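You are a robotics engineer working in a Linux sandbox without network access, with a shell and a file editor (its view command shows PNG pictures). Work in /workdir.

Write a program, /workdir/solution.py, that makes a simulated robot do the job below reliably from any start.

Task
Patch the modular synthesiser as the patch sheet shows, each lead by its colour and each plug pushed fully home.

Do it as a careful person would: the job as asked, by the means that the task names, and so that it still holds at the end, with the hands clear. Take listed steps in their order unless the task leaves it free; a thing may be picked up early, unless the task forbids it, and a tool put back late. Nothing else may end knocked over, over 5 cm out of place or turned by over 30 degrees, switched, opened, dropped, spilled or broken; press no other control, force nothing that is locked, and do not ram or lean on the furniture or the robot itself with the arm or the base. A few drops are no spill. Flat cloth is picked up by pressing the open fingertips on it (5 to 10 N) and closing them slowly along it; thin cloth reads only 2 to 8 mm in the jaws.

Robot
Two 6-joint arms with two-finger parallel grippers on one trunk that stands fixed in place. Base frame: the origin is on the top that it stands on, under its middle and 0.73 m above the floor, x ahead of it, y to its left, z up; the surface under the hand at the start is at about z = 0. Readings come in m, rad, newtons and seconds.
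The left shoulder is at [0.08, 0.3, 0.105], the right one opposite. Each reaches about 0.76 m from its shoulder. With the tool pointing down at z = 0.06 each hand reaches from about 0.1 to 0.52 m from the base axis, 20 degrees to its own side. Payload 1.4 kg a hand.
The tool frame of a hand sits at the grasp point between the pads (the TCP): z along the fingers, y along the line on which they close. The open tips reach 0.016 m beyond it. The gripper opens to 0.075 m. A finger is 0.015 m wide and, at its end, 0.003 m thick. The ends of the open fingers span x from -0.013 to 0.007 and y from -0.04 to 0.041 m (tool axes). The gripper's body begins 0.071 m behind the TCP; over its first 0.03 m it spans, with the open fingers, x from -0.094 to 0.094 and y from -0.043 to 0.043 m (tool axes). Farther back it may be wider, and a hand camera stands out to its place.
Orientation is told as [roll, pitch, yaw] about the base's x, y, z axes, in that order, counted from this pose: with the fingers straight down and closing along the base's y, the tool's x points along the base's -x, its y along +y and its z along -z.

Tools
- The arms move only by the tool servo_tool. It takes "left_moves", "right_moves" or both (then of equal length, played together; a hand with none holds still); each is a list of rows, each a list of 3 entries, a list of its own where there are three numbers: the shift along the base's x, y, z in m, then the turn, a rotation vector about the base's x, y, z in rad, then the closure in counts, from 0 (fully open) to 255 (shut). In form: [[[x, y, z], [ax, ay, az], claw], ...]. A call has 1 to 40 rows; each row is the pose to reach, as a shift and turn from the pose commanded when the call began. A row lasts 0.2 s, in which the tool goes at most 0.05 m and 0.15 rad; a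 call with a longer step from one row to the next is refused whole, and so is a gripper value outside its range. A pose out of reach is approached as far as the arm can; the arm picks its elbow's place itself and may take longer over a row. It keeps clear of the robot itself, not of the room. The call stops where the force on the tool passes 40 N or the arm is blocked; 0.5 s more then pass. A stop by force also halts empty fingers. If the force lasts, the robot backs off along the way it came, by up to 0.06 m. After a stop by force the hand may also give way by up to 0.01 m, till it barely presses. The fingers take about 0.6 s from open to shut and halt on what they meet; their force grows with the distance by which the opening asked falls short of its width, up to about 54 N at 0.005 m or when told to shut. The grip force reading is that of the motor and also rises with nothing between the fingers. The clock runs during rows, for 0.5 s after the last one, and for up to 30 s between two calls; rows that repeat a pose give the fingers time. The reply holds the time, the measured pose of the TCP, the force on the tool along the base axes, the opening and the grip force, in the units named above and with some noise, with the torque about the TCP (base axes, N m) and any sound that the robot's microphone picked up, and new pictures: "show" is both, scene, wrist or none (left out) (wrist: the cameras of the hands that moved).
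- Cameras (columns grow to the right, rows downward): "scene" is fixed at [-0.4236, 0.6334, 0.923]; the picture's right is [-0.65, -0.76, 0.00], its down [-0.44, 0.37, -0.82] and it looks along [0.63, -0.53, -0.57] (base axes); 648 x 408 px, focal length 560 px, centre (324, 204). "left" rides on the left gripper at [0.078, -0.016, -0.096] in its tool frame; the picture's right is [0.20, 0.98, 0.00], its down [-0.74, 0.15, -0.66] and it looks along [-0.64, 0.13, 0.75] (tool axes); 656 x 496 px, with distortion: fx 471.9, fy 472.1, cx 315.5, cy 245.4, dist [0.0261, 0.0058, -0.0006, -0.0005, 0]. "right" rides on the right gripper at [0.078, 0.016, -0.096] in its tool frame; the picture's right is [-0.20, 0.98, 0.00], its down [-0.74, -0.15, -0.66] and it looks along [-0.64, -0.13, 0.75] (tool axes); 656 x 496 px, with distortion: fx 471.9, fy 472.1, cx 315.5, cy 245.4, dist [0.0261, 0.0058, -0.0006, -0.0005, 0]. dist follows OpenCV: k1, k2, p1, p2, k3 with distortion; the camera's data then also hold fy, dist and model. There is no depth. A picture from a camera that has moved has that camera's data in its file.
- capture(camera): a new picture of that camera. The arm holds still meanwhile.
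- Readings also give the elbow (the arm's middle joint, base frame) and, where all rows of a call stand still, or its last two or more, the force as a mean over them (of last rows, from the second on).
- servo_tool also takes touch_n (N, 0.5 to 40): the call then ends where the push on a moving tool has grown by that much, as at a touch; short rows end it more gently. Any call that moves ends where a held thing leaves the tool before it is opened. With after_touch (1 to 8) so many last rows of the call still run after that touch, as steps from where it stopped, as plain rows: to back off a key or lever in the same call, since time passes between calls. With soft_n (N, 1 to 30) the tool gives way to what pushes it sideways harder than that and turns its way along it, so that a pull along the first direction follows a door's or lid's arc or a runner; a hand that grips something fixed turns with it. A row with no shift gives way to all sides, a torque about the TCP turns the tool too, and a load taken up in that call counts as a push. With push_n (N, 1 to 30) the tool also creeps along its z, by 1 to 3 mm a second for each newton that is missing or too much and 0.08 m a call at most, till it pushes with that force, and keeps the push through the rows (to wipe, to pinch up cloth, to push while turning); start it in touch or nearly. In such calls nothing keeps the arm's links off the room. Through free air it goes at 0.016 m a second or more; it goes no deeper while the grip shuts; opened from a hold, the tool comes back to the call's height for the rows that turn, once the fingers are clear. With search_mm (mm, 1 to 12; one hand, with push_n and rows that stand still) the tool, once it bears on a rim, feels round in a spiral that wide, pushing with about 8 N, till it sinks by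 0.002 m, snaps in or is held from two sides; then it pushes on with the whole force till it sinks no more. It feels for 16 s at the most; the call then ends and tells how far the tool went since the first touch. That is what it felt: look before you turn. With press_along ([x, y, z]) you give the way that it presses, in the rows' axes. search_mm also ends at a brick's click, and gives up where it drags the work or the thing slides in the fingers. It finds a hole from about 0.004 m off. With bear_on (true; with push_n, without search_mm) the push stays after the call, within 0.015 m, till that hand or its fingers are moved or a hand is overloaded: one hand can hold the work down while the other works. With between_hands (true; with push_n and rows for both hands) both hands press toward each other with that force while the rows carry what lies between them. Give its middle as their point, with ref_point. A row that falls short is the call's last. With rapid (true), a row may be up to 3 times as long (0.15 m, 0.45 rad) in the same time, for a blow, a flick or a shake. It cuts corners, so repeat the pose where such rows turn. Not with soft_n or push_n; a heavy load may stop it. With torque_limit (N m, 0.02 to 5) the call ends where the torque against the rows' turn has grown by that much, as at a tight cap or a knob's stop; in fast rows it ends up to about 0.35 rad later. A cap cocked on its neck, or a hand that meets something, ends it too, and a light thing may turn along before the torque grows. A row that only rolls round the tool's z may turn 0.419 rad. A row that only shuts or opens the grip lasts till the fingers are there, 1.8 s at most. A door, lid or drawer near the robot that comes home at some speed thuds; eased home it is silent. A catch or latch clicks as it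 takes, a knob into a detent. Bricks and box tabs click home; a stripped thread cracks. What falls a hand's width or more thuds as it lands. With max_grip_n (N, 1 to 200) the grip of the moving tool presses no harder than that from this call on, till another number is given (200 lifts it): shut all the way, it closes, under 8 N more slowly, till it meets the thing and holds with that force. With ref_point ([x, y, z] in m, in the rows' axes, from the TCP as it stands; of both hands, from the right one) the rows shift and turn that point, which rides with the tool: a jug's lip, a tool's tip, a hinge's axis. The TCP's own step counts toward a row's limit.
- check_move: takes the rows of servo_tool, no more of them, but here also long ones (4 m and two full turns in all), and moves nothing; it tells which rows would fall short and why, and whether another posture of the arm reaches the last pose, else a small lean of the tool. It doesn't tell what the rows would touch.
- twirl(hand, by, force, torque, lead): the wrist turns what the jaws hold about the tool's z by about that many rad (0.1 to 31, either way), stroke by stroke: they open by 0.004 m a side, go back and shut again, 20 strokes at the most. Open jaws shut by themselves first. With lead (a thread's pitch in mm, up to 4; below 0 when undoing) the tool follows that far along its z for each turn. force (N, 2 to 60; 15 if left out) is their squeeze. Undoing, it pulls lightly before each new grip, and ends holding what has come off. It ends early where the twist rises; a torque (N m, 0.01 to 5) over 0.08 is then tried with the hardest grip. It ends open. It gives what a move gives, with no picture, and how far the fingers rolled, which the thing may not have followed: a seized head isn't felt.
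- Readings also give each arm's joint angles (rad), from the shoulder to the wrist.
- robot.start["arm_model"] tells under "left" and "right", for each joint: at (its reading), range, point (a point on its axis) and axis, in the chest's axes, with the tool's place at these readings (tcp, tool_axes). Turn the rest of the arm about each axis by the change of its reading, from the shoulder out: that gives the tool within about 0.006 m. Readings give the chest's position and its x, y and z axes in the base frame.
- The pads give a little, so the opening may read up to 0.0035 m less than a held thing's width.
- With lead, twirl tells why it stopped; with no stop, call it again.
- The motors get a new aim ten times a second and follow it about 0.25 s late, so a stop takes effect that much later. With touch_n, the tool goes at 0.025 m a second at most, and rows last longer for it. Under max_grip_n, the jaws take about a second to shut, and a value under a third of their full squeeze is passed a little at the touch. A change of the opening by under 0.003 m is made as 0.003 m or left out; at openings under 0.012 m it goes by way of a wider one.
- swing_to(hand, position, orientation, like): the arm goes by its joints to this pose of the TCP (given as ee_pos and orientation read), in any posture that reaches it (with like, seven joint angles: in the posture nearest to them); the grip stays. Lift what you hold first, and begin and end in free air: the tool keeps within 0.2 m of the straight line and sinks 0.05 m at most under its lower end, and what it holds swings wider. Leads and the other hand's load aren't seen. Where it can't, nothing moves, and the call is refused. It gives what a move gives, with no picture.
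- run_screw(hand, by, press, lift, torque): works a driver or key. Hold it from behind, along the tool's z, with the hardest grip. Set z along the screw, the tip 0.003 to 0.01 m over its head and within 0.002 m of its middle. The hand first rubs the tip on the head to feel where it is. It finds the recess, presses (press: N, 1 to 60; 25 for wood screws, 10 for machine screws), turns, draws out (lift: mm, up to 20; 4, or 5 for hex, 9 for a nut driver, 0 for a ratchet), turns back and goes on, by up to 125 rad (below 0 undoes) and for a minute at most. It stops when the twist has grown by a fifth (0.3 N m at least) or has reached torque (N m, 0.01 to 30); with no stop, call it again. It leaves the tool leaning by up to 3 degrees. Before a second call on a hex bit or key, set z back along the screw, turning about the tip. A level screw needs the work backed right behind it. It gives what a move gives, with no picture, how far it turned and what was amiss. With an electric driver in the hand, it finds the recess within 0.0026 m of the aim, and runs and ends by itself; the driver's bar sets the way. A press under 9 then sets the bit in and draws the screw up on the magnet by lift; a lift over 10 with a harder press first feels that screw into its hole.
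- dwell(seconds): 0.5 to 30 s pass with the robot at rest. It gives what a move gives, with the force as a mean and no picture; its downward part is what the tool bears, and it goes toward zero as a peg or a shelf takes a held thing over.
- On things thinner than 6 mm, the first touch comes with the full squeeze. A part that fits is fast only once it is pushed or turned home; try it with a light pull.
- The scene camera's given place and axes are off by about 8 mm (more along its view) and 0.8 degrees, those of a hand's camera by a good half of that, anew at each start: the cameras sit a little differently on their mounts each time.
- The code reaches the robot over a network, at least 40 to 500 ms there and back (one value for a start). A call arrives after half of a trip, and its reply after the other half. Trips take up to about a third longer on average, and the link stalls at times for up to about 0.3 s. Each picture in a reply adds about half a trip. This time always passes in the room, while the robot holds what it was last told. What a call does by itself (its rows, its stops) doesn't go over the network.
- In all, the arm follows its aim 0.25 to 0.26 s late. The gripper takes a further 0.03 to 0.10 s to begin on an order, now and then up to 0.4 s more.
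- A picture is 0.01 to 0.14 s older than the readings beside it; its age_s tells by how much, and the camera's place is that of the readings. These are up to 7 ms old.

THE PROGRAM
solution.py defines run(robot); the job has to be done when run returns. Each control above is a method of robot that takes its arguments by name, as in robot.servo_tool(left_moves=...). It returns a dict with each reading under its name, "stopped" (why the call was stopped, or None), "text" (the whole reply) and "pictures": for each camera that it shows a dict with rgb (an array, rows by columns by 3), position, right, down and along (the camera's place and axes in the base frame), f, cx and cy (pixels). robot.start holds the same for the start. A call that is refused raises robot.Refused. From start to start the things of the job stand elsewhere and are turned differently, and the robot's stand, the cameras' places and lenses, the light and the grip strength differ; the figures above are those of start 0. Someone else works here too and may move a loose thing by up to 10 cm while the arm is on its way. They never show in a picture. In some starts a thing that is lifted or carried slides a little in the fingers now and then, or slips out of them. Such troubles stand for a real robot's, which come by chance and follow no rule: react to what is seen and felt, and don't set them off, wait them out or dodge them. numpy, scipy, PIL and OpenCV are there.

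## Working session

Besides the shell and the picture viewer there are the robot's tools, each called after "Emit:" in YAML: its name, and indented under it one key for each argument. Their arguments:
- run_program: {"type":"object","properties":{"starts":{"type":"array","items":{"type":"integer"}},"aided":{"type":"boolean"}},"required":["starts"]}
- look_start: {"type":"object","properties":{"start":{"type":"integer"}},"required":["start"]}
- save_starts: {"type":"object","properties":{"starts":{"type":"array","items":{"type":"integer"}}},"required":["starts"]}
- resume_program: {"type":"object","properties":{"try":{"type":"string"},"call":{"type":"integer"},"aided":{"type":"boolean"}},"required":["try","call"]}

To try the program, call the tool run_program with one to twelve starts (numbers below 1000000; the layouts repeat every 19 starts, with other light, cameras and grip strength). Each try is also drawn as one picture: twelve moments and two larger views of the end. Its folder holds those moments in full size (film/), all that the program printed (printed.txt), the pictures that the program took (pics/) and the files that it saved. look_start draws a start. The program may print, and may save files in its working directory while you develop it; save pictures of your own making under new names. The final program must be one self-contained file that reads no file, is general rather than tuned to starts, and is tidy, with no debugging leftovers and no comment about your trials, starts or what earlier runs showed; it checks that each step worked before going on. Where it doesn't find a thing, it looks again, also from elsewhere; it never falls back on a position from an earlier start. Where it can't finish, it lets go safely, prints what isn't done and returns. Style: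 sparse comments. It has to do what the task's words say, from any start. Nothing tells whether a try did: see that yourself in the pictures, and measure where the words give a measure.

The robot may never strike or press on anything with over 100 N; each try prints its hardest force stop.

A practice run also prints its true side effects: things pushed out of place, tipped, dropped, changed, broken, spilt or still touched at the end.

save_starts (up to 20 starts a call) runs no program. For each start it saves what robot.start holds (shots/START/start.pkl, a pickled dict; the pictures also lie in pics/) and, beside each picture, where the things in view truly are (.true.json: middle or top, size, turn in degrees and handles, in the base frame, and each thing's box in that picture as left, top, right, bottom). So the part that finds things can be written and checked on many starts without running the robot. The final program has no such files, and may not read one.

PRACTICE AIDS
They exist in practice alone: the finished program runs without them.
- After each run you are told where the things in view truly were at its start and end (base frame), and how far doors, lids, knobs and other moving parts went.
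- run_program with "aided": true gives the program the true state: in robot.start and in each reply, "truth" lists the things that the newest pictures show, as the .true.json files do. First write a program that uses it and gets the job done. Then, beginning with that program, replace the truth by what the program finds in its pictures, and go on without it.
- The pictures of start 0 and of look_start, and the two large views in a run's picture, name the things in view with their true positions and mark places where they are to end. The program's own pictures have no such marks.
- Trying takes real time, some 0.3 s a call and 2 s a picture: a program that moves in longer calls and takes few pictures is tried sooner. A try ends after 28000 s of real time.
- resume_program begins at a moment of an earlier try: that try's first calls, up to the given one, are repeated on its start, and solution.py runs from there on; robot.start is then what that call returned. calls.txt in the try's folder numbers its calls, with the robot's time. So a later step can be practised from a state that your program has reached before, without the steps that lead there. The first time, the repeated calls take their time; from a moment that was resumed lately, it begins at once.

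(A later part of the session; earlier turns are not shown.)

```bash
cd /workdir && sed -n 1,420p src/e_job.py
```

```text
class Job:
    def __init__(self, robot):
        readings = dict(robot.start)
        self.arms = [Arm(robot, name, readings) for name in ("left", "right")]
        self.room = Room(self.arms)
        self.panel = self.room.panel
        self.patch = {}
        self.last_seen = {}
        self.misses = Counter()
        self.tried = []
        self.random = np.random.default_rng(0)

    def glance(self, arm, p, azimuth, lean, claw):
        q = arm.nearest(p, facing(rad(azimuth) * arm.side, rad(lean)), margin=0.08)[0]
        arm.send(arm.through([q]), claw)
        return arm.look()

    def find_panel(self, arm):
        for x, y, lean in ((0.19, 0.12, 3), (0.19, 0.02, 20), (0.14, 0.04, -5)):
            self.panel.sight(arm, self.glance(arm, [x, y * arm.side, 0.17], -30, lean, 255))
            for aside in (0.04, -0.01, 0.08):
                p = np.clip(self.panel.at(-0.1, aside * arm.side, 0.12), [0.11, -0.2, 0], [0.27, 0.2, 1])
                view = self.glance(arm, p, -10, 8, 255)
                if self.panel.sight(arm, view):
                    return True
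        return False

    def survey(self):
        """Find the panel, and with its help the errors of the arms and their cameras."""
        self.panel.forget()
        views = {arm: [self.glance(arm, [0.24, 0.33 * arm.side, 0.16], 0, 10, 0)] for arm in self.arms}
        for arm in self.arms:
            sighted = 0
            if self.panel.sightings or self.find_panel(arm):
                for x, y, z, azimuth, lean, claw in SURVEY:
                    view = self.glance(arm, self.panel.at(x, y * arm.side, z), azimuth, lean, claw)
                    if self.panel.sight(arm, view):
                        self.panel.calibrate(self.arms)
                        arm.gains = arm.gains * self.panel.white_balance(view) ** 0.6
                        sighted += 1
                    if not claw:
                        views[arm].append(view)
                arm.find_eye(views[arm])
            D('eye',sighted,mm(arm.eye),arm.gains) #DBG
            arm.send(arm.through([arm.nearest([0.24, 0.36 * arm.side, 0.16], facing(0, rad(10)))[0]]), 255)
            if sighted < 3 or not self.panel.calibrate(self.arms):
                return False
        self.room.board = self.panel.p, self.panel.R
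        D('panel',mm(self.panel.p),deg(heading(self.panel.R[:,0])),deg(self.arms[0].offsets),deg(self.arms[1].offsets)) #DBG
        return True

    def find_panel_again(self, arm):
        for x, y, distance in ((0, 0.07, 0.23), (0, -0.03, 0.27), (-0.08, 0.08, 0.27), (0.07, 0.03, 0.3), (0, 0.16, 0.3)):
            view = self.room.look_at(arm, self.panel.at(x, y * arm.side), distance, -rad(15) * arm.side, rad(25))
            found = view and self.panel.track(view, *self.panel.search(view))
            D('refind',found and mm(found[0]-self.panel.p)) #DBG
            if found:
                self.panel.place(*found)
                return True
        return False

    def read_patch(self):
        """Read the sheet until two views of it agree."""
        patches = []
        for arm in self.arms:
            for distance, turn in ((0.36, 0), (0.33, -15), (0.4, 8), (0.3, -25), (0.37, -8)):
                p, R = self.room.sheet_pose()
                view = self.room.look_at(arm, p - 0.014 * R[:, 0], distance, rad(turn) * arm.side, rad(77))
                found = view and read_sheet(view, p, R)
                D('sheet',found and (found[2],mm(self.panel.local(found[0])),deg(heading(found[1][:,0])))) #DBG
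                if found:
                    p, R, patch = found
                    self.room.sheet = p, yawed(heading(R[:, 1]) - np.pi / 2) @ rot([0, SHEET_LEAN - np.pi / 2, 0])
                    if patch and patch in patches:
                        self.patch = patch
                        break
                    patches.append(patch)
            self.room.park(arm)
            if self.patch:
                return True
        return False

    def spot(self, view, colour):
        """The loose plugs of a colour in this view, the one with most free cable first, and places where there may be more."""
        p, R = self.room.sheet_pose()
        page = np.mgrid[-0.18:0.12:20j, -0.21:0.21:20j, 0:1].reshape(3, -1).T @ R.T + p
        post = np.mgrid[-0.012:0.012:2j, -0.012:0.012:2j, 0:0.034:2j].reshape(3, -1).T
        posts = [self.panel.jack(jack) + post for jack in self.patch[colour] if jack in self.room.seated]
        ignored = view.silhouettes([page] + posts)
        found, hints = Outline(view, colour).plugs(ignored)
        if not found and view.mask(colour).any():
            brightest = np.percentile(view.hsv[..., 2][view.mask(colour) > 0], 99)
            found, more = Outline(view, colour, 0.53 * brightest).plugs(ignored)
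            hints = more or hints
        _, labels, stats, _ = cv2.connectedComponentsWithStats(view.mask(colour))
        free = stats[labels, cv2.CC_STAT_AREA] * (labels > 0)
        plugs = []
        for centre, axis in sorted(found, key=lambda plug: (-sample(free, view.pixels(plug[0])).round(), -plug[0][0])):
            if centre[2] < BODY_R:
                centre = view.on_plane(view.pixels(centre), BODY_R * UP)[0]
            plugs.append((centre, unit(level(axis)) if centre[2] < 0.015 or abs(axis[2]) < 0.22 else axis))
        return plugs, hints

    def find_leads(self):
        views = []
        for places in (((-0.1, 0), (0.04, 0)), ((-0.22, 25), (-0.04, -20), (0.09, 10))):
            for arm in self.arms:
                for beyond, azimuth in places:
                    target = level(self.room.sheet_pose()[0]) + [beyond, 0.31 * arm.side, 0]
                    view = self.room.look_at(arm, target, 0.28, rad(azimuth) * arm.side)
                    if view:
                        views.append(view)
                        self.last_seen.update({colour: centre for colour in self.patch for centre, _ in self.spot(view, colour)[0]})
                self.room.park(arm)
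            D('leads',{c:mm(p) for c,p in self.last_seen.items()}) #DBG
            if len(self.last_seen) == len(self.patch):
                break
        if views:
            self.room.find_table(views)

    def landing(self, arm, aside):
        p = level(self.panel.at(-0.03, aside * arm.side))
        p[0] = max(p[0], 0.25)
        return p

    def find_plugs(self, arm, colour):
        places = [(self.last_seen[colour], 0.25)] if colour in self.last_seen else []
        places += [(level(self.panel.at(x, y * arm.side)), 0.3) for x, y in
                   ((0.03, 0.3), (0.18, 0.3), (-0.1, 0.25), (0, 0.1), (0.32, 0.32), (-0.14, 0.05), (0.1, 0.42), (0, -0.1))]
        closer = 0
        while places:
            target, distance = places.pop(0)
            view = self.room.look_at(arm, target, distance, heading(target - arm.base) + self.random.uniform(-0.5, 0.5))
            plugs, hints = self.spot(view, colour) if view else ([], [])
            D('find',colour,mm(target),view is not None,[(mm(c),deg(heading(a)),deg(np.arcsin(a[2]))) for c,a in plugs],mm(hints)) #DBG
            if plugs:
                return plugs
            if hints and closer < 4:
                self.last_seen[colour] = hints[0]
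                places.insert(0, (hints[closer % len(hints)], 0.2))
                closer += 1
        return []

    def fits(self, arm, plug, slant, R, opening):
        q = arm.solve(plug[0] - R @ planned_hold(slant)[:3], R, 0.07)
        lift = 0.003 + 0.01 * min(plug[1][2], 0) + (opening / 2 + 0.002) * abs(R[2, 1])
        return q is not None and self.room.clearance(arm, q, opening, lift) >= 0

    def grasp(self, arm, plug, opening):
        """The best way to take a loose plug: its cost, the plug's slant in the fingers, and the tool's axes."""
        options, best = [], None
        for skew, roll, slant in product((0, -12, 12, -24, 24, -33, 33), range(-170, 181, 10), SLANTS):
            R = holding(yawed(rad(skew)) @ plug[1], rad(slant), rad(roll))
            if R[2, 2] < -0.5 and R[2, 0] < 0.6 and abs(R[2, 1]) < 0.78:
                repeats = sum(norm(R - other) < 0.3 for other in self.tried)
                options.append((SLANTS[slant] + (R[2, 1] / 0.34) ** 2 + (skew / 18) ** 2 + 3 * repeats, rad(slant), R))
        for cost, slant, R in sorted(options, key=lambda option: option[0]):
            if best and cost >= best[0]:
                break
            for width, penalty in ((0.012, np.inf), (opening, 3), (opening + 0.01, 1), (opening + 0.02, 0)):
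                if not self.fits(arm, plug, slant, R, width):
                    break
                if cost + penalty < (best[0] if best else np.inf):
                    best = cost + penalty, slant, R
        return best

    def hover(self, arm, plug, grasp, opening, spot):
        """Go over the plug and spot it from close by. Gives the plug and the grasp as they are then, or None."""
        for leeway in (0.3, 0.6, 0.9):
            cost, slant, R = grasp
            p = plug[0] - R @ planned_hold(slant)[:3] + 0.05 * unit(UP - R[:, 2] - 0.8 * R[2, 1] * R[:, 1])
            q = arm.nearest(p, R, arm.seed(p, R))[0]
            before = plug
            plug = self.room.travel(arm, q, self.room.crossing_height(arm, q), claw_for(opening)) and spot(plug)
            D('hover','x','cost',grasp[0],deg(grasp[1]),R[2].round(2),plug and (mm(self.panel.local(plug[0])),mm(plug[0]-before[0]),deg(heading(plug[1])),deg(np.arcsin(plug[1][2]))));truth(arm,G['colour'],1) #DBG
            if not plug:
                break
            if norm(plug[0] - before[0]) < 0.015 and angle_between(plug[1], before[1]) < leeway:
                turn = wrapped(heading(plug[1]) - heading(before[1])) if abs(plug[1][2]) < 0.4 else 0
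                for turned in (yawed(np.clip(turn, -0.15, 0.15)) @ R, R):
                    if leeway > 0.8 or self.fits(arm, plug, slant, turned, 0.016):
                        return plug, (cost, slant, turned)
            grasp = self.grasp(arm, plug, opening)
            if grasp is None:
                break
        self.tried.append(R)
        return None

    def pick(self, arm, plug, grasp, opening, spot):
        """Take up the plug under the hand."""
        arm.hold, R = planned_hold(grasp[1]), grasp[2]
        self.tried.append(R)
        middle, play = arm.hold[:3], opening / 2 - BODY_R
        sink = play * abs(R[2, 1])
        depth = 0.007 if abs(plug[1][2]) < 0.4 else 0.002
        above, leans = arm.joints(), arm.events["lean"]
        if arm.bring(middle, plug[0] + 0.016 * UP, R):
            arm.adjust(plug[0] + 0.012 * UP - arm.place_of(middle))
        # The hand bears on the springy cable as it comes down, which may shove the plug away.
        for left in range(4, -1, -1):
            shift = plug[0] + (sink - depth) * UP - arm.place_of(middle)
            if arm.events["lean"] > leans or self.room.clearance(arm, arm.shifted(arm.joints(), shift), lift=0.012) < -0.006:
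                D('   retreat') #DBG
                arm.send(arm.through([above], 0.015))
                return False
            arm.creep(shift)
            plug = left and spot(plug)
            off = plug and plug[0] - arm.place_of(middle)
            D('   low',(plug or None) and (mm(off@R),mm(off[2]),deg(np.arcsin(plug[1][2]))),arm.read('contact_force'));truth(arm,G['colour']) #DBG
            if not plug or norm(off) > 0.045 or (-0.006 < off @ plug[1] < 0.004 and abs(off @ R[:, 1]) < play and off[2] > -0.004 - sink):
                break
            arm.creep(0.5 * level(off) + (0.012 if abs(off @ R[:, 1]) > play else 0.003) * UP)
        arm.grip(255, sink=sink + depth / 2)
        if 0.007 < arm.read("opening") < 0.0101:
            # Pinched at the very tips, it would work loose.
            D('   shallow',arm.read('opening')) #DBG
            arm.grip(claw_for(0.017))
            arm.grip(255, sink=0.005)
        state(arm,'gripped');truth(arm,G['colour']) #DBG
        if arm.holds_something() and arm.read("opening") < 0.0128:
            arm.nudge(0.06 * unit(UP - R[:, 2]), 0.015)
            if arm.holds_something():
                return True
        self.let_go(arm, opening)
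        return False

    def take_plug(self, arm, colour, opening):
        def spot(plug):
            plug = min(self.spot(arm.look(), colour)[0], key=lambda other: norm(other[0] - plug[0]), default=None)
            if plug:
                self.last_seen[colour] = plug[0]
            return plug

        options = []
        for rank, plug in enumerate(self.find_plugs(arm, colour)):
            self.last_seen[colour] = plug[0]
            grasp = self.grasp(arm, plug, opening)
            options += [(grasp[0] + 0.6 * rank + 4 * (self.panel.beside(plug[0]) < 0), plug, grasp)] if grasp else []
        found = options and self.hover(arm, *min(options, key=lambda option: option[0])[1:], opening, spot)
        return bool(found) and self.pick(arm, *found, opening, spot)

    def take_cable(self, arm, colour):
        """Take up a lead whose plugs can't be got at, by a stretch of its cable that lies free on the table."""
        target = level(self.last_seen.get(colour, self.landing(arm, 0.28)))
        view = self.room.look_at(arm, target, 0.22, heading(target - arm.base), rad(15))
        if not view or not view.mask(colour).any():
            return False
        points = view.on_plane(np.argwhere(view.mask(colour))[::2, ::-1], BODY_R * UP)
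        for point in sorted(points[::40], key=lambda point: abs(norm(point - target) - self.random.uniform(0.04, 0.08)))[:30]:
            near = points[norm(points - point, axis=1) < 0.017]
            _, spread, axes = np.linalg.svd((near - near.mean(0)) / np.sqrt(len(near)), full_matrices=False)
            if len(near) > 40 and spread[0] > 0.008 and spread[1] < 0.002:
                for cable in ((near.mean(0), axes[0]), (near.mean(0), -axes[0])):
                    grasp = self.grasp(arm, cable, PICK_OPENINGS[0])
                    if grasp and self.hover(arm, cable, grasp, PICK_OPENINGS[0], lambda _: cable):
                        return self.pick(arm, cable, grasp, PICK_OPENINGS[0], lambda _: None)
        return False

    def grip_seated(self, arm, jack):
        for slant in rad([28, 36, 44]):
            arm.hold = planned_hold(slant)
            middle = arm.hold[:3]
            for R in self.approaches(arm, jack, arm.hold)[:3:2]:
                p = self.panel.jack(jack) + 0.04 * UP - R @ middle
                arrived = self.room.travel(arm, arm.nearest(p, R, arm.seed(p, R))[0], 0.18, claw_for(0.02))
                found = arrived and self.panel.confirm(arm.look())
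                D('unplug',jack,bool(found)) #DBG
                if found:
                    centre = found[0] + found[1] @ (JACKS[jack] + HOME_Z * UP)
                    arm.adjust(centre + 0.022 * UP - arm.place_of(middle))
                    arm.creep(centre - arm.place_of(middle))
                    arm.grip(255)
                    state(arm,'gripped') #DBG
                    return True
        return False

    def revisit(self, arm, jack, pull=False):
        """Press once more on the plug in this jack, or pull it out. True if it is in the hand then."""
        colour = self.room.seated.pop(jack)
        reached = self.grip_seated(arm, jack)
        if reached and arm.holds_plug():
            if pull and self.draw_out(arm):
                arm.events -= Counter(pop=1)
                return True
            arm.events["snap"] = 0
            self.press(arm, arm.hold[:3], -UP)
        if not reached or arm.holds_something():
            self.room.seated[jack] = colour
        if reached:
            self.let_go(arm)
        return False

    def draw_aside(self, arm, colour):
        """Bring what was taken from among the leads to the side, step by step; let go if one of them holds it back."""
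        p, R = self.landing(arm, HALF_WIDTH + 0.07) + 0.14 * UP, facing(rad(50) * arm.side)
        path = arm.through([self.room.raised(arm, arm.aimed_joints(), 0.17), arm.nearest(p, R, arm.seed(p, R))[0]], 0.015)
        for step, q in enumerate(path):
            if not arm.send([q]) or arm.lag() > 0.016:
                D('   snag',step,mm(arm.lag()),arm.read('contact_force')) #DBG
                arm.send(path[max(step - 3, 0):step + 1][::-1])
                self.last_seen[colour] = level(arm.pose()[0])
                self.let_go(arm)
                return False
        return True

    def draw_out(self, arm):
        """Lift the held plug off the panel, pulling harder and harder if it sticks."""
        middle = arm.hold[:3]
        clear = arm.place_of(middle)[2] + 0.012
        arm.send(arm.through([arm.shifted(arm.joints(), 0.022 * UP)], 0.008))
        for force in (10, 14, 18, 22):
            if arm.place_of(middle)[2] < clear:
                arm.send(arm.through([arm.pushing(arm.joints(), force * UP, middle)], 0.006))
                D('   pull',force) #DBG
        free = arm.place_of(middle)[2] > clear
        arm.send(arm.through([arm.shifted(arm.joints(), 0.025 * free * UP)], 0.01))
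        return free

    def take(self, arm, colour):
        """Get hold of the lead: by a loose plug or, where that fails again and again, by its cable or its seated plug."""
        turn = self.misses[colour] % (len(PICK_OPENINGS) + 1)
        seated = [jack for jack in self.patch[colour] if jack in self.room.seated]
        if turn < len(PICK_OPENINGS):
            taken = self.take_plug(arm, colour, PICK_OPENINGS[turn])
        else:
            taken = self.revisit(arm, seated[0], pull=True) if seated else self.take_cable(arm, colour)
        if taken and self.room.seated and self.panel.beside(arm.pose()[0]) < 0:
            taken = self.draw_aside(arm, colour)
        self.misses[colour] += 1
        if taken and arm.holds_plug():
            self.misses[colour], self.tried = 0, []
        return taken

    def haul(self, arm):
        """Lift a lead so that its other plug comes down beside the synthesiser."""
        R = rot([0, -rad(40), 0]) @ facing(rad(60) * arm.side)
        q = arm.nearest(self.landing(arm, 0.29) + 0.32 * UP, R, margin=0.1, weight=0.02)[0]
        return any(self.room.travel(arm, q, height, step=0.025) for height in (0.3, 0.12))

    def hand_over(self, arm, colour):
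        """Swing the lead over the synthesiser's front and lay its held end on the far side, for the other hand."""
        self.haul(arm)
        stations = []
        for aside, z in ((0.12, 0.4), (-0.06, 0.39), (-0.14, 0.27), (-0.22, 0.15), (-0.24, 0.08)):
            p = self.landing(arm, aside) + [-0.06 * (z > 0.2), 0, z]
            R = facing(heading(p - arm.base), 0.3 + 1.5 * z)
            stations.append(arm.nearest(p, R, arm.seed(p, R), 0.12, 0.01)[0])
        done = arm.send(takewhile(lambda q: self.room.clearance(arm, q) > -0.01, arm.through(stations, 0.02)))
        D('handed',done,mm(self.panel.local(arm.pose()[0])));truth(arm,colour,1) #DBG
        self.last_seen[colour] = level(arm.pose()[0])
        self.let_go(arm)
        return done and self.hand_for(colour) is not arm

    def lay_down(self, arm, colour):
        """Put the held plug beside the synthesiser, turned so that it is easy to take."""
        centre, axis = in_hand(arm.hold)
        fixed = [arm.side * JACKS[jack, 1] for jack in self.patch[colour] if jack in self.room.seated]
        spot = self.landing(arm, np.clip(fixed[0] + 0.2, 0.215, 0.28) if fixed else 0.24)
        spot[2] = max((centre + PIN_END * axis)[2] + 0.008, 0.028)
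        for turn in (110, 90, 70, 140) if fixed else (-90, -110, -70, 90):
            R = holding(direction(heading(spot - arm.base) + rad(turn) * arm.side), np.sign(arm.hold[3]) * np.pi / 2)
            q = arm.solve(spot, R)
            if q is not None and self.room.clearance(arm, q) > 0:
                break
        else:
            q = arm.nearest(spot + 0.02 * UP, facing(0))[0]
        above = arm.shifted(q, 0.04 * UP)
        if self.room.travel(arm, above, self.room.crossing_height(arm, above), step=0.025):
            arm.nudge(-0.04 * UP)
        D('laid',turn,mm(arm.pose()[0]-spot)) #DBG
        self.last_seen[colour] = level(arm.pose()[0])
        self.let_go(arm)

    def let_go(self, arm, opening=0.022):
        arm.grip(claw_for(opening))
        arm.send(arm.through([arm.shifted(arm.aimed_joints(), height * UP, weight) for height, weight in ((0.04, 0.2), (0.09, 0.02))], 0.015))

    def measure(self, arm, colour):
        """Hold the plug over the table to see how it sits in the fingers."""
        for azimuth in (50, -10, 85):
            p, R = self.landing(arm, HALF_WIDTH + 0.05) + 0.1 * UP, facing(rad(azimuth) * arm.side)
            q = arm.nearest(p, R, arm.seed(p, R))[0]
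            if arm.holds_plug() and self.room.travel(arm, q, self.room.crossing_height(arm, q), step=0.025):
                if arm.see_hold(colour):
                    return True
        return False

    def wipe(self, arm, colour, slant, effort):
        """Swing the lightly held plug toward the fingers' line by stroking its pin against the synthesiser's cheek."""
        hold = arm.hold
        centre, axis = in_hand(hold)
        reach = (centre - PINCH) @ axis + PIN_END

        def poses(p, R, x, oblique, first):
            azimuth = heading(R[:, 0]) + arm.side * (np.pi / 2 - oblique)
            tilt, last = max(hold[3] - first, rad(35)), slant - rad(20) - 0.4 * (oblique - rad(5))
            low = reach * np.cos(tilt) - 0.035
            stations = ((0.08, 0.02, first), (0.043, low, first), (reach * np.sin(tilt) - 0.006, low, first),
                        (0.003, 0.0, first), (0.011, -0.002, last))
            spot = p + R @ [x, arm.side * HALF_WIDTH, 0]
            return [(spot + out * direction(azimuth) + z * UP - facing(azimuth, lean) @ PINCH, facing(azimuth, lean)) for out, z, lean in stations]

        def joints_for(stations):
            path = [arm.nearest(*pose, arm.seed(*pose))[0] for pose in stations]
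            return path[:-1] + [arm.pushing(path[-1], (5 + effort) * unit(level(stations[0][1][:, 0])), PINCH)]

        def possible(way):
            stations = poses(self.panel.p, self.panel.R, *way)[1::3]
            qs = [arm.solve(*pose, 0.06) for pose in stations]
            return all(q is not None for q in qs) and self.room.clearance(arm, qs[0]) > 0 and arm.within_limits(joints_for(stations)[-1])

        ways = [(x, rad(oblique), np.clip(hold[3] - rad(45), 0, rad(most)))
                for oblique in (5, 12, 20, 28, 36, 45) for most in (20, 13, 5) for x in (0.0, 0.045, -0.045)]
        way = next(filter(possible, ways), None)
        p, R = self.panel.at(-0.05, arm.side * (HALF_WIDTH - 0.03), 0.11), self.panel.R @ facing(rad(12) * arm.side)
        p[0] = max(p[0], 0.17)
        found = way and self.room.travel(arm, arm.nearest(p, R, arm.seed(p, R))[0], 0.12, step=0.025) and self.panel.confirm(arm.look())
        D('wipe',way and (way[0],deg(way[1:])),deg(slant),'found',found and mm(found[0]-self.panel.p)) #DBG
```

```bash
cd /workdir && sed -n '421,$p' src/e_job.py; cat dev/dbg.py; cat dev/mk.sh
```

```text
        if not found:
            return self.find_panel_again(arm)
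        path = joints_for(poses(*found, *way))
        if arm.send(arm.through([self.room.raised(arm, path[0], 0.15), *path[:2]], 0.025)):
            arm.grip(255, max(2 - effort, 1))
            arm.send(arm.through(path[2:], 0.005))
        D('   wiped',mm((arm.place_of(PINCH)-found[0])@found[1]-[0,HALF_WIDTH*arm.side,0]),deg(np.arcsin(-arm.pose()[1][2,0])),arm.read('contact_force'),arm.read('gripper_force'),arm.read('opening')) #DBG
        arm.send(arm.through([arm.shifted(arm.joints(), 0.08 * arm.side * self.panel.R[:, 1] + 0.016 * UP)], 0.015), max_grip_n=200)
        arm.hold = np.r_[WIPED, slant + rad(8), 0]
        return arm.see_hold(colour) or self.measure(arm, colour)

    def approaches(self, arm, jack, hold):
        """Tool axes that set the held plug upright into the jack, best first."""
        centre, axis = in_hand(hold)
        found = []
        for azimuth in rad(np.arange(-120, 121, 10)):
            R = facing(azimuth, hold[3])
            R = turn_onto(R @ axis, -UP) @ R
            p = self.panel.jack(jack) + HOME_Z * UP - R @ centre
            q = arm.solve(p, R, 0.1)
            if q is None or arm.nearest(p + 0.03 * UP, R, q, 0.08)[1] > 1e-3:
                continue
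            pressing = arm.pushing(q, -25 * UP, centre)
            middles, radii = arm.spheres(pressing, 0.012)
            trunk = (trunk_distance(middles) - radii)[:-2].min()
            room = self.room.clearance(arm, q, 0.022)
            sight = self.room.distance(np.linspace(p + R @ arm.eye, self.panel.jack(jack), 20)[:-5]).min()
            if room > -0.004 and trunk > -0.012 and arm.within_limits(pressing):
                found.append((0.7 * abs(azimuth - rad(30) * arm.side) + 400 * max(0.008 - room, -trunk, 0) + 200 * max(0.008 - sight, 0), R))
        return [R for _, R in sorted(found, key=lambda option: option[0])]

    def stir(self, arm, radius):
        """Circle with the pin just over the panel, to push cables away from the jack."""
        q = arm.shifted(arm.aimed_joints(), -0.001 * UP)
        shifts = [radius * min(turn / 3, 1) * direction(turn) for turn in np.arange(0.4, 9.5, 0.4)] + [0.003 * UP]
        arm.send(arm.through([arm.shifted(q, self.panel.R @ np.minimum(shift, [0.015, 1, 1])) for shift in shifts], 0.01))
        D('   stir') #DBG

    def carry(self, arm, jack, R, trailing):
        """Bring the plug over the jack; low along its row if the lead's other plug is to stay on the table."""
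        centre, axis = in_hand(arm.hold)
        x, y, _ = JACKS[jack]
        low = trailing and not any(JACKS[other, 0] == x and arm.side * (JACKS[other, 1] - y) > 0 for other in self.room.seated)
        for aside in [arm.side * (HALF_WIDTH + 0.01)] * low + [y]:
            p = self.panel.at(x, aside, 0.025) - R @ (centre + PIN_END * axis)
            if not self.room.travel(arm, arm.nearest(p, R, arm.seed(p, R))[0], p[2] if low else 0.165, step=0.025):
                return False
        return True

    def insert(self, arm, jack, stir):
        """Lower the plug into the jack by sight and press it home."""
        colour = G['colour'] #DBG
        centre, axis = in_hand(arm.hold)
        tip = centre + PIN_END * axis
        D('insert',colour,jack,'az',deg(heading(-arm.pose()[1][:,0])),'tip',mm(tip)) #DBG
        arm.events["snap"] = push = misses = 0
        for _ in range(24):
            view = arm.look()
            found = self.panel.confirm(view)
            if not found or not arm.holds_plug() or misses > 3:
                D('   lost',found is None,misses) #DBG
                break
            origin, axes = found
            off = (arm.place_of(tip) - origin) @ axes - JACKS[jack]
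            upright = turn_onto(arm.pose()[1] @ axis, -axes[:, 2])
            D('   off',mm(off),'DOWN' if push else '','tilt',deg(norm(rotvec(upright))),'shift',mm(origin+axes@JACKS[jack]-self.panel.jack(jack)),arm.read('contact_force'),deg(arm.drag)) #DBG
            if push and off[2] < -0.0035:
                if self.press(arm, tip, -axes[:, 2]):
                    return True
                arm.look();truth(arm,colour) #DBG
                break
            if push == 6 and norm(off[:2]) < 0.002:
                push = 14
                arm.send(arm.through([arm.pushing(arm.joints(), -push * axes[:, 2], tip)], 0.006))
            elif push:
                # The pin stands on the panel, which shows how far from the camera its end is.
                p, R = arm.pose()
                tip += 0.7 * ((view.on_plane(view.pixels(p + R @ tip), origin, axes[:, 2])[0] - p) @ R - tip)
                D('   tip',mm(tip));truth(arm,colour) #DBG
                arm.creep(0.007 * UP)
                push, misses = 0, misses + 1
            elif off[2] > 0.013 or norm(rotvec(upright)) > rad(3.5):
                aim, aimed = arm.pose(arm.aimed_joints())
                arm.bring(tip, aim + aimed @ tip - axes @ (off - 0.009 * UP), upright @ aimed, 0.006)
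            elif norm(off[:2]) > 0.0012 or off[2] > 0.006:
                arm.adjust(-axes @ (off - 0.0035 * UP))
            elif stir:
                self.stir(arm, stir)
                stir = 0
            else:
                push = 6
                arm.creep(-axes @ (off + 0.004 * UP))
                D('   landed',mm((arm.place_of(tip) - origin) @ axes - JACKS[jack]),arm.read('contact_force')) #DBG
                arm.send(arm.through([arm.pushing(arm.joints() + arm.drag, -push * axes[:, 2], tip)], 0.006))
        if not self.draw_out(arm):
            return True
        if not found:
            self.find_panel_again(arm)
        return False

    def press(self, arm, tip, way):
        """Push harder and harder until the plug snaps home."""
        for force in (15, 22, 27, 31):
            if not arm.events["snap"]:
                arm.send(arm.through([arm.pushing(arm.joints(), force * way, tip)], 0.008))
                D('   press',force,arm.read('contact_force')) #DBG
        arm.send(arm.through([arm.shifted(arm.joints(), 0.004 * UP)], 0.015))
        return arm.events["snap"] > 0

    def next_jack(self, arm, colour):
        """The open jack from which the cable will hang out farthest toward this arm's side."""
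        def overhang(jack):
            options = self.approaches(arm, jack, np.r_[WIPED, rad(30), 0])
            return arm.side * (JACKS[jack, 1] - 0.1 * options[0][1, 0]) if options else -1

        return max(self.open_jacks(colour), key=overhang)

    def plug_in(self, arm, colour):
        """Bring what the hand has taken to the lead's next jack."""
        jack, first = self.next_jack(arm, colour), len(self.open_jacks(colour)) == 2
        usable = 0 < arm.hold[3] < rad(100) and arm.holds_plug()
        known = usable and arm.see_hold(colour)
        if first:
            self.haul(arm)
        self.last_seen[colour] = self.landing(arm, 0.24)
        known = known or usable and self.measure(arm, colour)
        wipes, tried = 0, []
        while known and len(tried) < 3:
            slants = (slant for slant in rad([26, 32, 38, 44]) if self.approaches(arm, jack, np.r_[WIPED, slant - rad(3), 0]))
            slant = next(slants, rad(30))
            options = self.approaches(arm, jack, arm.hold)
            if wipes < 3 and arm.hold[3] > max(slant + rad(4), rad(40 + 2 * wipes) if options else 0):
                known, wipes = self.wipe(arm, colour, slant, wipes), wipes + 1
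                continue
            if not options or arm.hold[3] > rad(52):
                break
            R = min(options, key=lambda R: sum(angle_between(R[:, 1], other[:, 1]) < rad(15) for other in tried))
            if self.carry(arm, jack, R, first) and self.insert(arm, jack, (0, 0.016, 0.022)[len(tried)]):
                self.room.seated[jack] = colour
                self.let_go(arm)
                truth(arm,colour,1) #DBG
                if not arm.events["snap"]:
                    self.revisit(arm, jack)
                return True
            tried.append(R)
            known = self.measure(arm, colour)
        return False

    def open_jacks(self, colour):
        return [jack for jack in self.patch[colour] if jack not in self.room.seated]

    def order(self):
        """The unfinished leads, far rows first and from left to right, so that they get in each other's way least."""
        return sorted(filter(self.open_jacks, self.patch), key=lambda colour: (-JACKS[self.patch[colour], 0].min(), min(self.patch[colour])))

    def attempt(self, arm, colour):
        """One go at the lead's next plug. It ends with the hand empty."""
        checkpoint(colour) #DBG
        try:
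            self.room.park(self.room.other(arm))
            across = len(self.open_jacks(colour)) == 2 and arm.side * JACKS[self.patch[colour], 1].mean() < -0.01
            if self.take(arm, colour) and (self.hand_over if across else self.plug_in)(arm, colour):
                failed(False) #DBG
                return True
        except (arm.robot.Refused, ValueError, cv2.error) as error:
            print(f"A go at the {colour} lead broke off: {error}")
            D('ERROR',traceback.format_exc()) #DBG
        if arm.holds_something():
            self.lay_down(arm, colour)
        elif arm.claw == 255:
            self.let_go(arm)
        self.find_panel_again(arm)
        failed(True) #DBG
        return False

    def hand_for(self, colour):
        """The arm on whose side the lead is plugged in or lies; now and then the other one if that gets nowhere."""
        places = [self.panel.jack(jack) for jack in self.patch[colour] if jack in self.room.seated]
        aside = self.panel.local(places[0] if places else self.last_seen.get(colour, self.panel.p))[1]
        return self.arms[bool(aside < 0) != (self.misses[colour] % 8 == 5)]

    def inspect(self, azimuths):
        """Strike off the plugs whose jacks are seen empty. Gives those that aren't seen standing fully home either."""
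        unseen = set(self.room.seated)
        for arm, azimuth in product(self.arms, azimuths):
            nearest = [jack for jack in unseen if arm.side * JACKS[jack, 1] > -COLUMN]
            if not nearest:
                continue
            self.room.park(self.room.other(arm))
            view = self.room.look_at(arm, self.panel.at(*JACKS[nearest].mean(0)), 0.25, rad(azimuth) * arm.side, rad(42))
            found = view and (self.panel.confirm(view) or self.panel.track(view, *self.panel.search(view)))
            if found:
                self.panel.place(*found)
                rings = panel_rings(view)
                for jack in list(unseen):
                    place = found[0] + found[1] @ JACKS[jack]
                    if stands_home(view, self.room.seated[jack], place):
                        unseen.remove(jack)
                    elif (norm(rings - view.pixels(place), axis=1) < 3).any():
                        unseen.remove(jack)
                        self.last_seen[self.room.seated.pop(jack)] = place
            D('inspect',bool(found),unseen) #DBG
        return unseen

    def check(self):
        """Look the plugs over. If one was heard to pop and isn't found, press on all that can't be seen."""
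        left = len(self.room.seated) - sum(arm.events.pop("pop", 0) for arm in self.arms)
        unseen = self.inspect((-30, -65) if len(self.room.seated) == left else (0, -30, -60, -85))
        for jack in unseen if len(self.room.seated) > left else ():
            arm = self.arms[bool(JACKS[jack, 1] < 0)]
            self.room.park(self.room.other(arm))
            self.revisit(arm, jack)

    def work(self):
        for _ in range(5):
            for colour in self.order():
                failures = 0
                while self.open_jacks(colour) and failures < 6:
                    failures += not self.attempt(self.hand_for(colour), colour)
                if any(arm.events["pop"] for arm in self.arms):
                    break
            self.check()
            if not self.order():
                return

    def finish(self):
        for arm in self.arms:
            if arm.holds_something():
                self.let_go(arm)
            self.room.park(arm)
        if not self.patch:
            print("Not done: the synthesiser or its patch sheet wasn't made out, so nothing is patched.")
        for colour, jacks in self.patch.items():
            if self.open_jacks(colour):
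                print(f"Not done: {len(self.open_jacks(colour))} plug(s) of the {colour} lead.")
        scene(self.arms[0].robot,'end');print(len(self.room.seated),'seated;',G['fails'],'fails') #DBG


def run(robot):
    job = Job(robot)
    try:
        if any(job.survey() for _ in range(3)) and job.read_patch():
            job.find_leads()
            job.work()
    finally:
        job.finish()


import pickle, sys, glob, time, traceback
np.set_printoptions(precision=4,suppress=True,linewidth=200)
LOG=[];MOV=[];NOTES=[];G=dict(calls=0,pics=0,job=None,t=0)
class Counting:
    def __init__(s,r): s.r=r; s.start=r.start; s.Refused=r.Refused
    def __getattr__(s,n):
        f=getattr(s.r,n)
        def g(*a,**k):
            r=f(*a,**k);G['calls']+=1;G['pics']+=len(r.get('pictures') or {});G['t']=r.get('t',G['t'])
            odd=[l for l in r['text'].split('\n') if l and not l.startswith(('left_','right_','chest','head ','t:','left j','right j','stops so','hardest press'))]
            ss=[l for l in r['text'].split('\n') if l.startswith('hardest press')]
            if ss and ss!=G.get('ss'): G['ss']=ss;odd+=ss
            if n!='capture' and (odd or r['stopped']): D('said',r['stopped'] or '',[o[:150] for o in odd if not r['stopped'] or r['stopped'] not in o])
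            return r
        return g
def fmt(x):
    if isinstance(x,(float,np.floating)): return f'{x:.4g}'
    return str(x)
def D(*a): NOTES.append(f"[{len(LOG)} c{G['calls']} t{G['t']:.0f}] "+' '.join(fmt(x) for x in a))
def mm(v): return np.round(np.asarray(v)*1000,1)
def deg(v): return np.round(np.degrees(v),1)
_look=Arm.look
def look(self,tag=None):
    v=_look(self);f=sys._getframe(1)
    while f.f_code.co_name in('look_at',): f=f.f_back
    rd={k:x for k,x in self.readings.items() if k not in('pictures','text')}
    pic=self.readings['pictures'][self.name]
    rd['pictures']={self.name:{k:x for k,x in pic.items() if k!='rgb'}}
    LOG.append(dict(tag=tag or f.f_code.co_name,cam=self.name,vp=v.p,vR=v.R,gains=self.gains,pose=self.pose(),k=G['pics']-1,call=G['calls'],**rd))
    return v
Arm.look=look
def scene(robot,tag=''):
    r=robot.capture(camera='scene'); LOG.append(dict(tag=tag,cam='scene',k=G['pics']-1,call=G['calls'],**r))
_send=Arm.send
def send(self,path,claw=None,**o):
    path=list(path)
    q0=self.joints();a0=self.aimed_joints();r=_send(self,path,claw,**o)
    MOV.append(dict(arm=self.name,q0=q0,a0=a0,a=self.aimed_joints(),rows=len(path),opt=o,n=len(LOG),call=G['calls'],q=self.joints(),F=self.read('contact_force'),ok=r,by=sys._getframe(1).f_code.co_name,by2=sys._getframe(2).f_code.co_name));return r
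Arm.send=send
def state(a,tag=''):
    p,R=a.pose(); D(tag,f"p={mm(p)} z={R[:,2].round(2)} F={a.read('contact_force')} open={a.read('opening')} gf={a.read('gripper_force')}")
def truth(a,c,both=False):
    for t in a.readings.get('truth') or []:
        if t['name']==c+' patch plug' and (both or norm(np.array(t['centre'])-a.pose()[0])<0.05): D('      true',t['centre'],t['yaw'],t['tilt'],t['foot_top_z'])
def true_slant(a,c):
    p,R=a.pose();T=[t for t in a.readings.get('truth') or [] if t['name']==c+' patch plug' and norm(t['centre']-p)<0.05]
    if not T: return ''
    t=min(T,key=lambda t:norm(t['centre']-p));al=np.arange(0,120.,0.5);tilt=np.degrees(np.arccos(-(R[2,0]*np.sin(rad(al))+R[2,2]*np.cos(rad(al)))));k=tilt.argmin()
    return f"true {al[k+abs(tilt[k:]-t['tilt']).argmin()]}"
def checkpoint(tag=''):
    G['colour']=tag
    j=G['job'];rb=j.arms[0].robot;rd=j.arms[0].readings;pics=rd['pictures']
    for a in j.arms:a.robot=None
    rd['pictures']={};si=j.panel.sightings;j.panel.sightings=[];ce=j.panel.cells;j.panel.cells=None
    pickle.dump(j,open(f"ck{G['calls']}.pkl",'wb'));D('CHECKPOINT',G['calls'],tag)
    for a in j.arms:a.robot=rb
    rd['pictures']=pics;j.panel.sightings=si;j.panel.cells=ce
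def restore(robot,run,call):
    class U(pickle.Unpickler):
        def find_class(s,m,n): return globals()[n] if n in('Job','Arm','Chain','Panel','Room') else super().find_class(m,n)
    j=U(open(glob.glob(f'/workdir/runs/{run}*/ck{call}.pkl')[0],'rb')).load()
    j.arms[0].readings.update(robot.start);j.panel.cells=Panel().cells
    for a in j.arms:a.robot=robot
    G['job']=j;G['calls']=call;return j
G.update(fails=0,maxfails=12,t0=time.time())
def failed(f):
    G['fails']+=f;D('FAIL' if f else 'OK','real',time.time()-G['t0'],'cpu',time.process_time())
    if G['fails']>=G['maxfails']: raise StopIteration
def dump():
    for l in LOG: l['total']=G['pics']
    pickle.dump(LOG,open('log.pkl','wb'));pickle.dump(MOV,open('mov.pkl','wb'));open('notes.txt','w').write('\n'.join(NOTES)+'\n')
import types
_m=sys.modules['sol']=types.ModuleType('sol')
for _c in(Job,Arm,Chain,Panel,Room): _c.__module__='sol';setattr(_m,_c.__name__,_c)
_init=Job.__init__
def init(self,robot): G['job']=self;_init(self,robot)
Job.__init__=init
main=run
def run(robot):
    try: main(Counting(robot))
    except StopIteration: print("gave up",G["job"].room.seated)
    except Exception: D(traceback.format_exc());print(traceback.format_exc()[-900:])
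    finally: dump()
cd /workdir; cat src/*.py dev/dbg.py "$@" > solution.py
```

```bash
cd /workdir && sed -n '/def spheres/,$p' src/c_arm.py | tail -n +10; sed -n '1,/def sight/p' src/d_scene.py; ls runs | tail -12; cat dev/ld.py dev/ed.py dev/r.sh
```

```text
        radii = np.r_[0.001 + 0.09 * (0.016 - fingers[:, 2]), [0.012] * 6, 0.022, 0.015, 0.04, 0.04, [0.048] * 12]
        return np.vstack([hand @ R.T + p, links]), radii

    def find_eye(self, views):
        """Correct the camera's place on the hand by where it sees the open fingertips."""
        view = views[0]
        dark = (np.mean([v.dark() for v in views], axis=0) > 0.6).astype(np.uint8)
        tips = np.array([TIP * [1, way, 1] + [0, way * self.read("opening") / 2, 0] for way in (1, -1)])
        seen = [find_fingertip(dark, uv) for uv in view.lens((tips - self.eye) @ self.eye_axes)]
        if any(uv is None for uv in seen):
            return False

        def residuals(x):
            uv = view.lens((tips - self.eye - x[:3]) @ self.eye_axes @ rot(x[3:]))
            return np.r_[(uv - seen).ravel() / 0.3, x[:3] / 0.01, x[3:] / 0.005]

        x = least_squares(residuals, np.zeros(6)).x
        self.eye, self.eye_axes = self.eye + x[:3], self.eye_axes @ rot(x[3:])
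        return True

    def holds_something(self):
        return self.claw == 255 and self.read("opening") > 0.002

    def holds_plug(self):
        return self.claw == 255 and 0.0083 < self.read("opening") < 0.0128

    def see_hold(self, colour):
        """Look how a plug of that colour sits in the fingers, and keep that as hold. False if none is seen."""
        view, (p, R) = self.look(), self.pose()
        image = np.dstack([np.sqrt(view.smooth), cv2.blur(view.mask(colour, 0.04).astype(np.float32), (3, 3))])
        fits = [fit_hold(view, image, p, R, slant) for slant in rad(np.arange(26, 100, 14))]
        score, hold = max(fits, key=lambda fit: fit[0] - 4 * max(abs(fit[1][3] - self.hold[3]), 0.2))
        centre, axis = in_hand(hold)
        coloured = sample(image[..., 3], view.pixels(p + (centre + np.outer([0, 0.004, 0.008, 0.02, 0.023], axis)) @ R.T))
        if hold[3] < rad(50):
            # Foreshortened, the plug looks flatter than it is.
            hold[3] -= rad(3)
            hold[:3] += PIN_END * (axis - in_hand(hold)[1])
        D('hold',mm(hold[:3]),deg(hold[3:]),round(score,1),coloured.round(1),self.read('opening'),true_slant(self,colour)) #DBG
        if score < 23 or coloured[:3].max() < 0.5 or coloured[3:].min() > 0.5 or not self.holds_plug():
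            return False
        self.hold = hold
        return True


class Panel:
    """The synthesiser's place, and a map of the print on its face by which a hand's camera finds its own place."""

    CELL = 0.0005

    def __init__(self):
        self.p, self.R = np.array([0.28, 0.0, PANEL_Z]), np.eye(3)
        x, y = np.mgrid[-0.082:0.05:self.CELL, -0.154:0.154:self.CELL]
        self.cells = np.dstack([x, y, 0 * x])
        self.forget()

    def forget(self):
        self.sightings = []
        self.print = np.ones(self.cells.shape[:2], np.float32)
        self.sharpness = np.zeros_like(self.print)

    def at(self, x, y, z=0.0):
        return self.p + self.R @ [x, y, z]

    def local(self, points):
        return (points - self.p) @ self.R

    def beside(self, points):
        return box_distance(self.local(points)[..., :2], 0, np.array([HALF_DEPTH, HALF_WIDTH]))

    def jack(self, index):
        return self.at(*JACKS[index])

    def place(self, p, R):
        self.p, self.R = level(p) + PANEL_Z * UP, yawed(heading(R[:, 0]))

    def sight(self, arm, view):
029_start40
029_start41
030_start27
031_start12
031_start27
031_start34
031_start4
031_start40
031_start7
032_start27
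032_start40
032_start7
def D(*a): print(*a)
mm=lambda v:np.round(np.asarray(v)*1000,1);deg=lambda v:np.round(np.degrees(v),1)
import glob as _g
for _f in sorted(_g.glob('/workdir/src/*.py')): exec(compile(open(_f).read(),_f,'exec'))
import pickle,sys,time,glob,re;sys.path.insert(0,'/workdir/dev');from mont import mont
np.set_printoptions(precision=4,suppress=True,linewidth=200)
def rundir(r): return glob.glob(f'/workdir/runs/{r}')[0] if glob.glob(f'/workdir/runs/{r}') else glob.glob(f'/workdir/runs/{r}*')[0]
def load(r):
    L=pickle.load(open(rundir(r)+'/log.pkl','rb'))
    for l in L: l['dir']=rundir(r)
    return L
ST=pickle.load(open('/workdir/shots/9/start.pkl','rb'))
def pic(l):
    p=l['pictures'][l['cam']]
    if 'rgb' not in p: p=dict(p,rgb=cv2.imread(sorted(glob.glob(l['dir']+'/pics/*.png'),key=lambda f:int(re.findall(r'(\d+)_\w+.png',f)[0]))[l['k']-l['total']])[...,::-1].copy())
    return p
def armof(l):
    rd=dict(ST);rd['arm_model']=l.get('arm_model',rd['arm_model']);a=Arm(None,l['cam'],rd);rd.update(l);p,R=l['pose']
    q=a.read_joints();a.offsets=a.chain.inverse(p,R,q,0,-1)[0]-q;a.eye=R.T@(l['vp']-p);a.eye_axes=R.T@l['vR'];a.gains=l['gains'];return a
def vw(l): return armof(l).view(pic(l))
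def bgr(l): return np.ascontiguousarray(pic(l)['rgb'][...,::-1])
def flip(im): return np.ascontiguousarray(im[::-1,::-1])
def draw_plug(im,o,ce,ax,col=(255,255,0)):
    uv,d,seen=o.band(ce,ax,0.5,1);ok=o.view.inside(uv)
    im[uv[ok,1],uv[ok,0]]=(0,0,255);im[uv[seen,1],uv[seen,0]]=col
    cv2.circle(im,tuple(o.view.pixels(ce+PIN_END*ax).round().astype(int)),1,col,-1)
def ckpt(run,call):
    class U(pickle.Unpickler):
        def find_class(s,m,n): return globals()[n] if n in('Job','Arm','Chain','Panel','Room') else super().find_class(m,n)
    j=U(open(rundir(run)+f'/ck{call}.pkl','rb')).load();j.panel.cells=Panel().cells;return j
def sub(f,a,b):
    f='/workdir/src/'+{'a':'a_geom','b':'b_vision','c':'c_arm','d':'d_scene','e':'e_job'}[f]+'.py' if len(f)==1 else f
    s=open(f).read(); assert s.count(a)==1,(f,a,s.count(a)); open(f,'w').write(s.replace(a,b))
def swap(f,start,end,b):
    f='/workdir/src/'+{'a':'a_geom','b':'b_vision','c':'c_arm','d':'d_scene','e':'e_job'}[f]+'.py' if len(f)==1 else f
    s=open(f).read(); assert s.count(start)==1,(f,start,s.count(start)); i=s.index(start); j=s.index(end,i+1) if end else len(s); open(f,'w').write(s[:i]+b+s[j:])
sh /workdir/dev/n.sh $1 | awk -F'[][ ]' -v a=$2 -v b=$3 '$2>=a && $2<=b' | sed 's/ t[0-9]*\]/]/' | cut -c1-${C:-125}
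```

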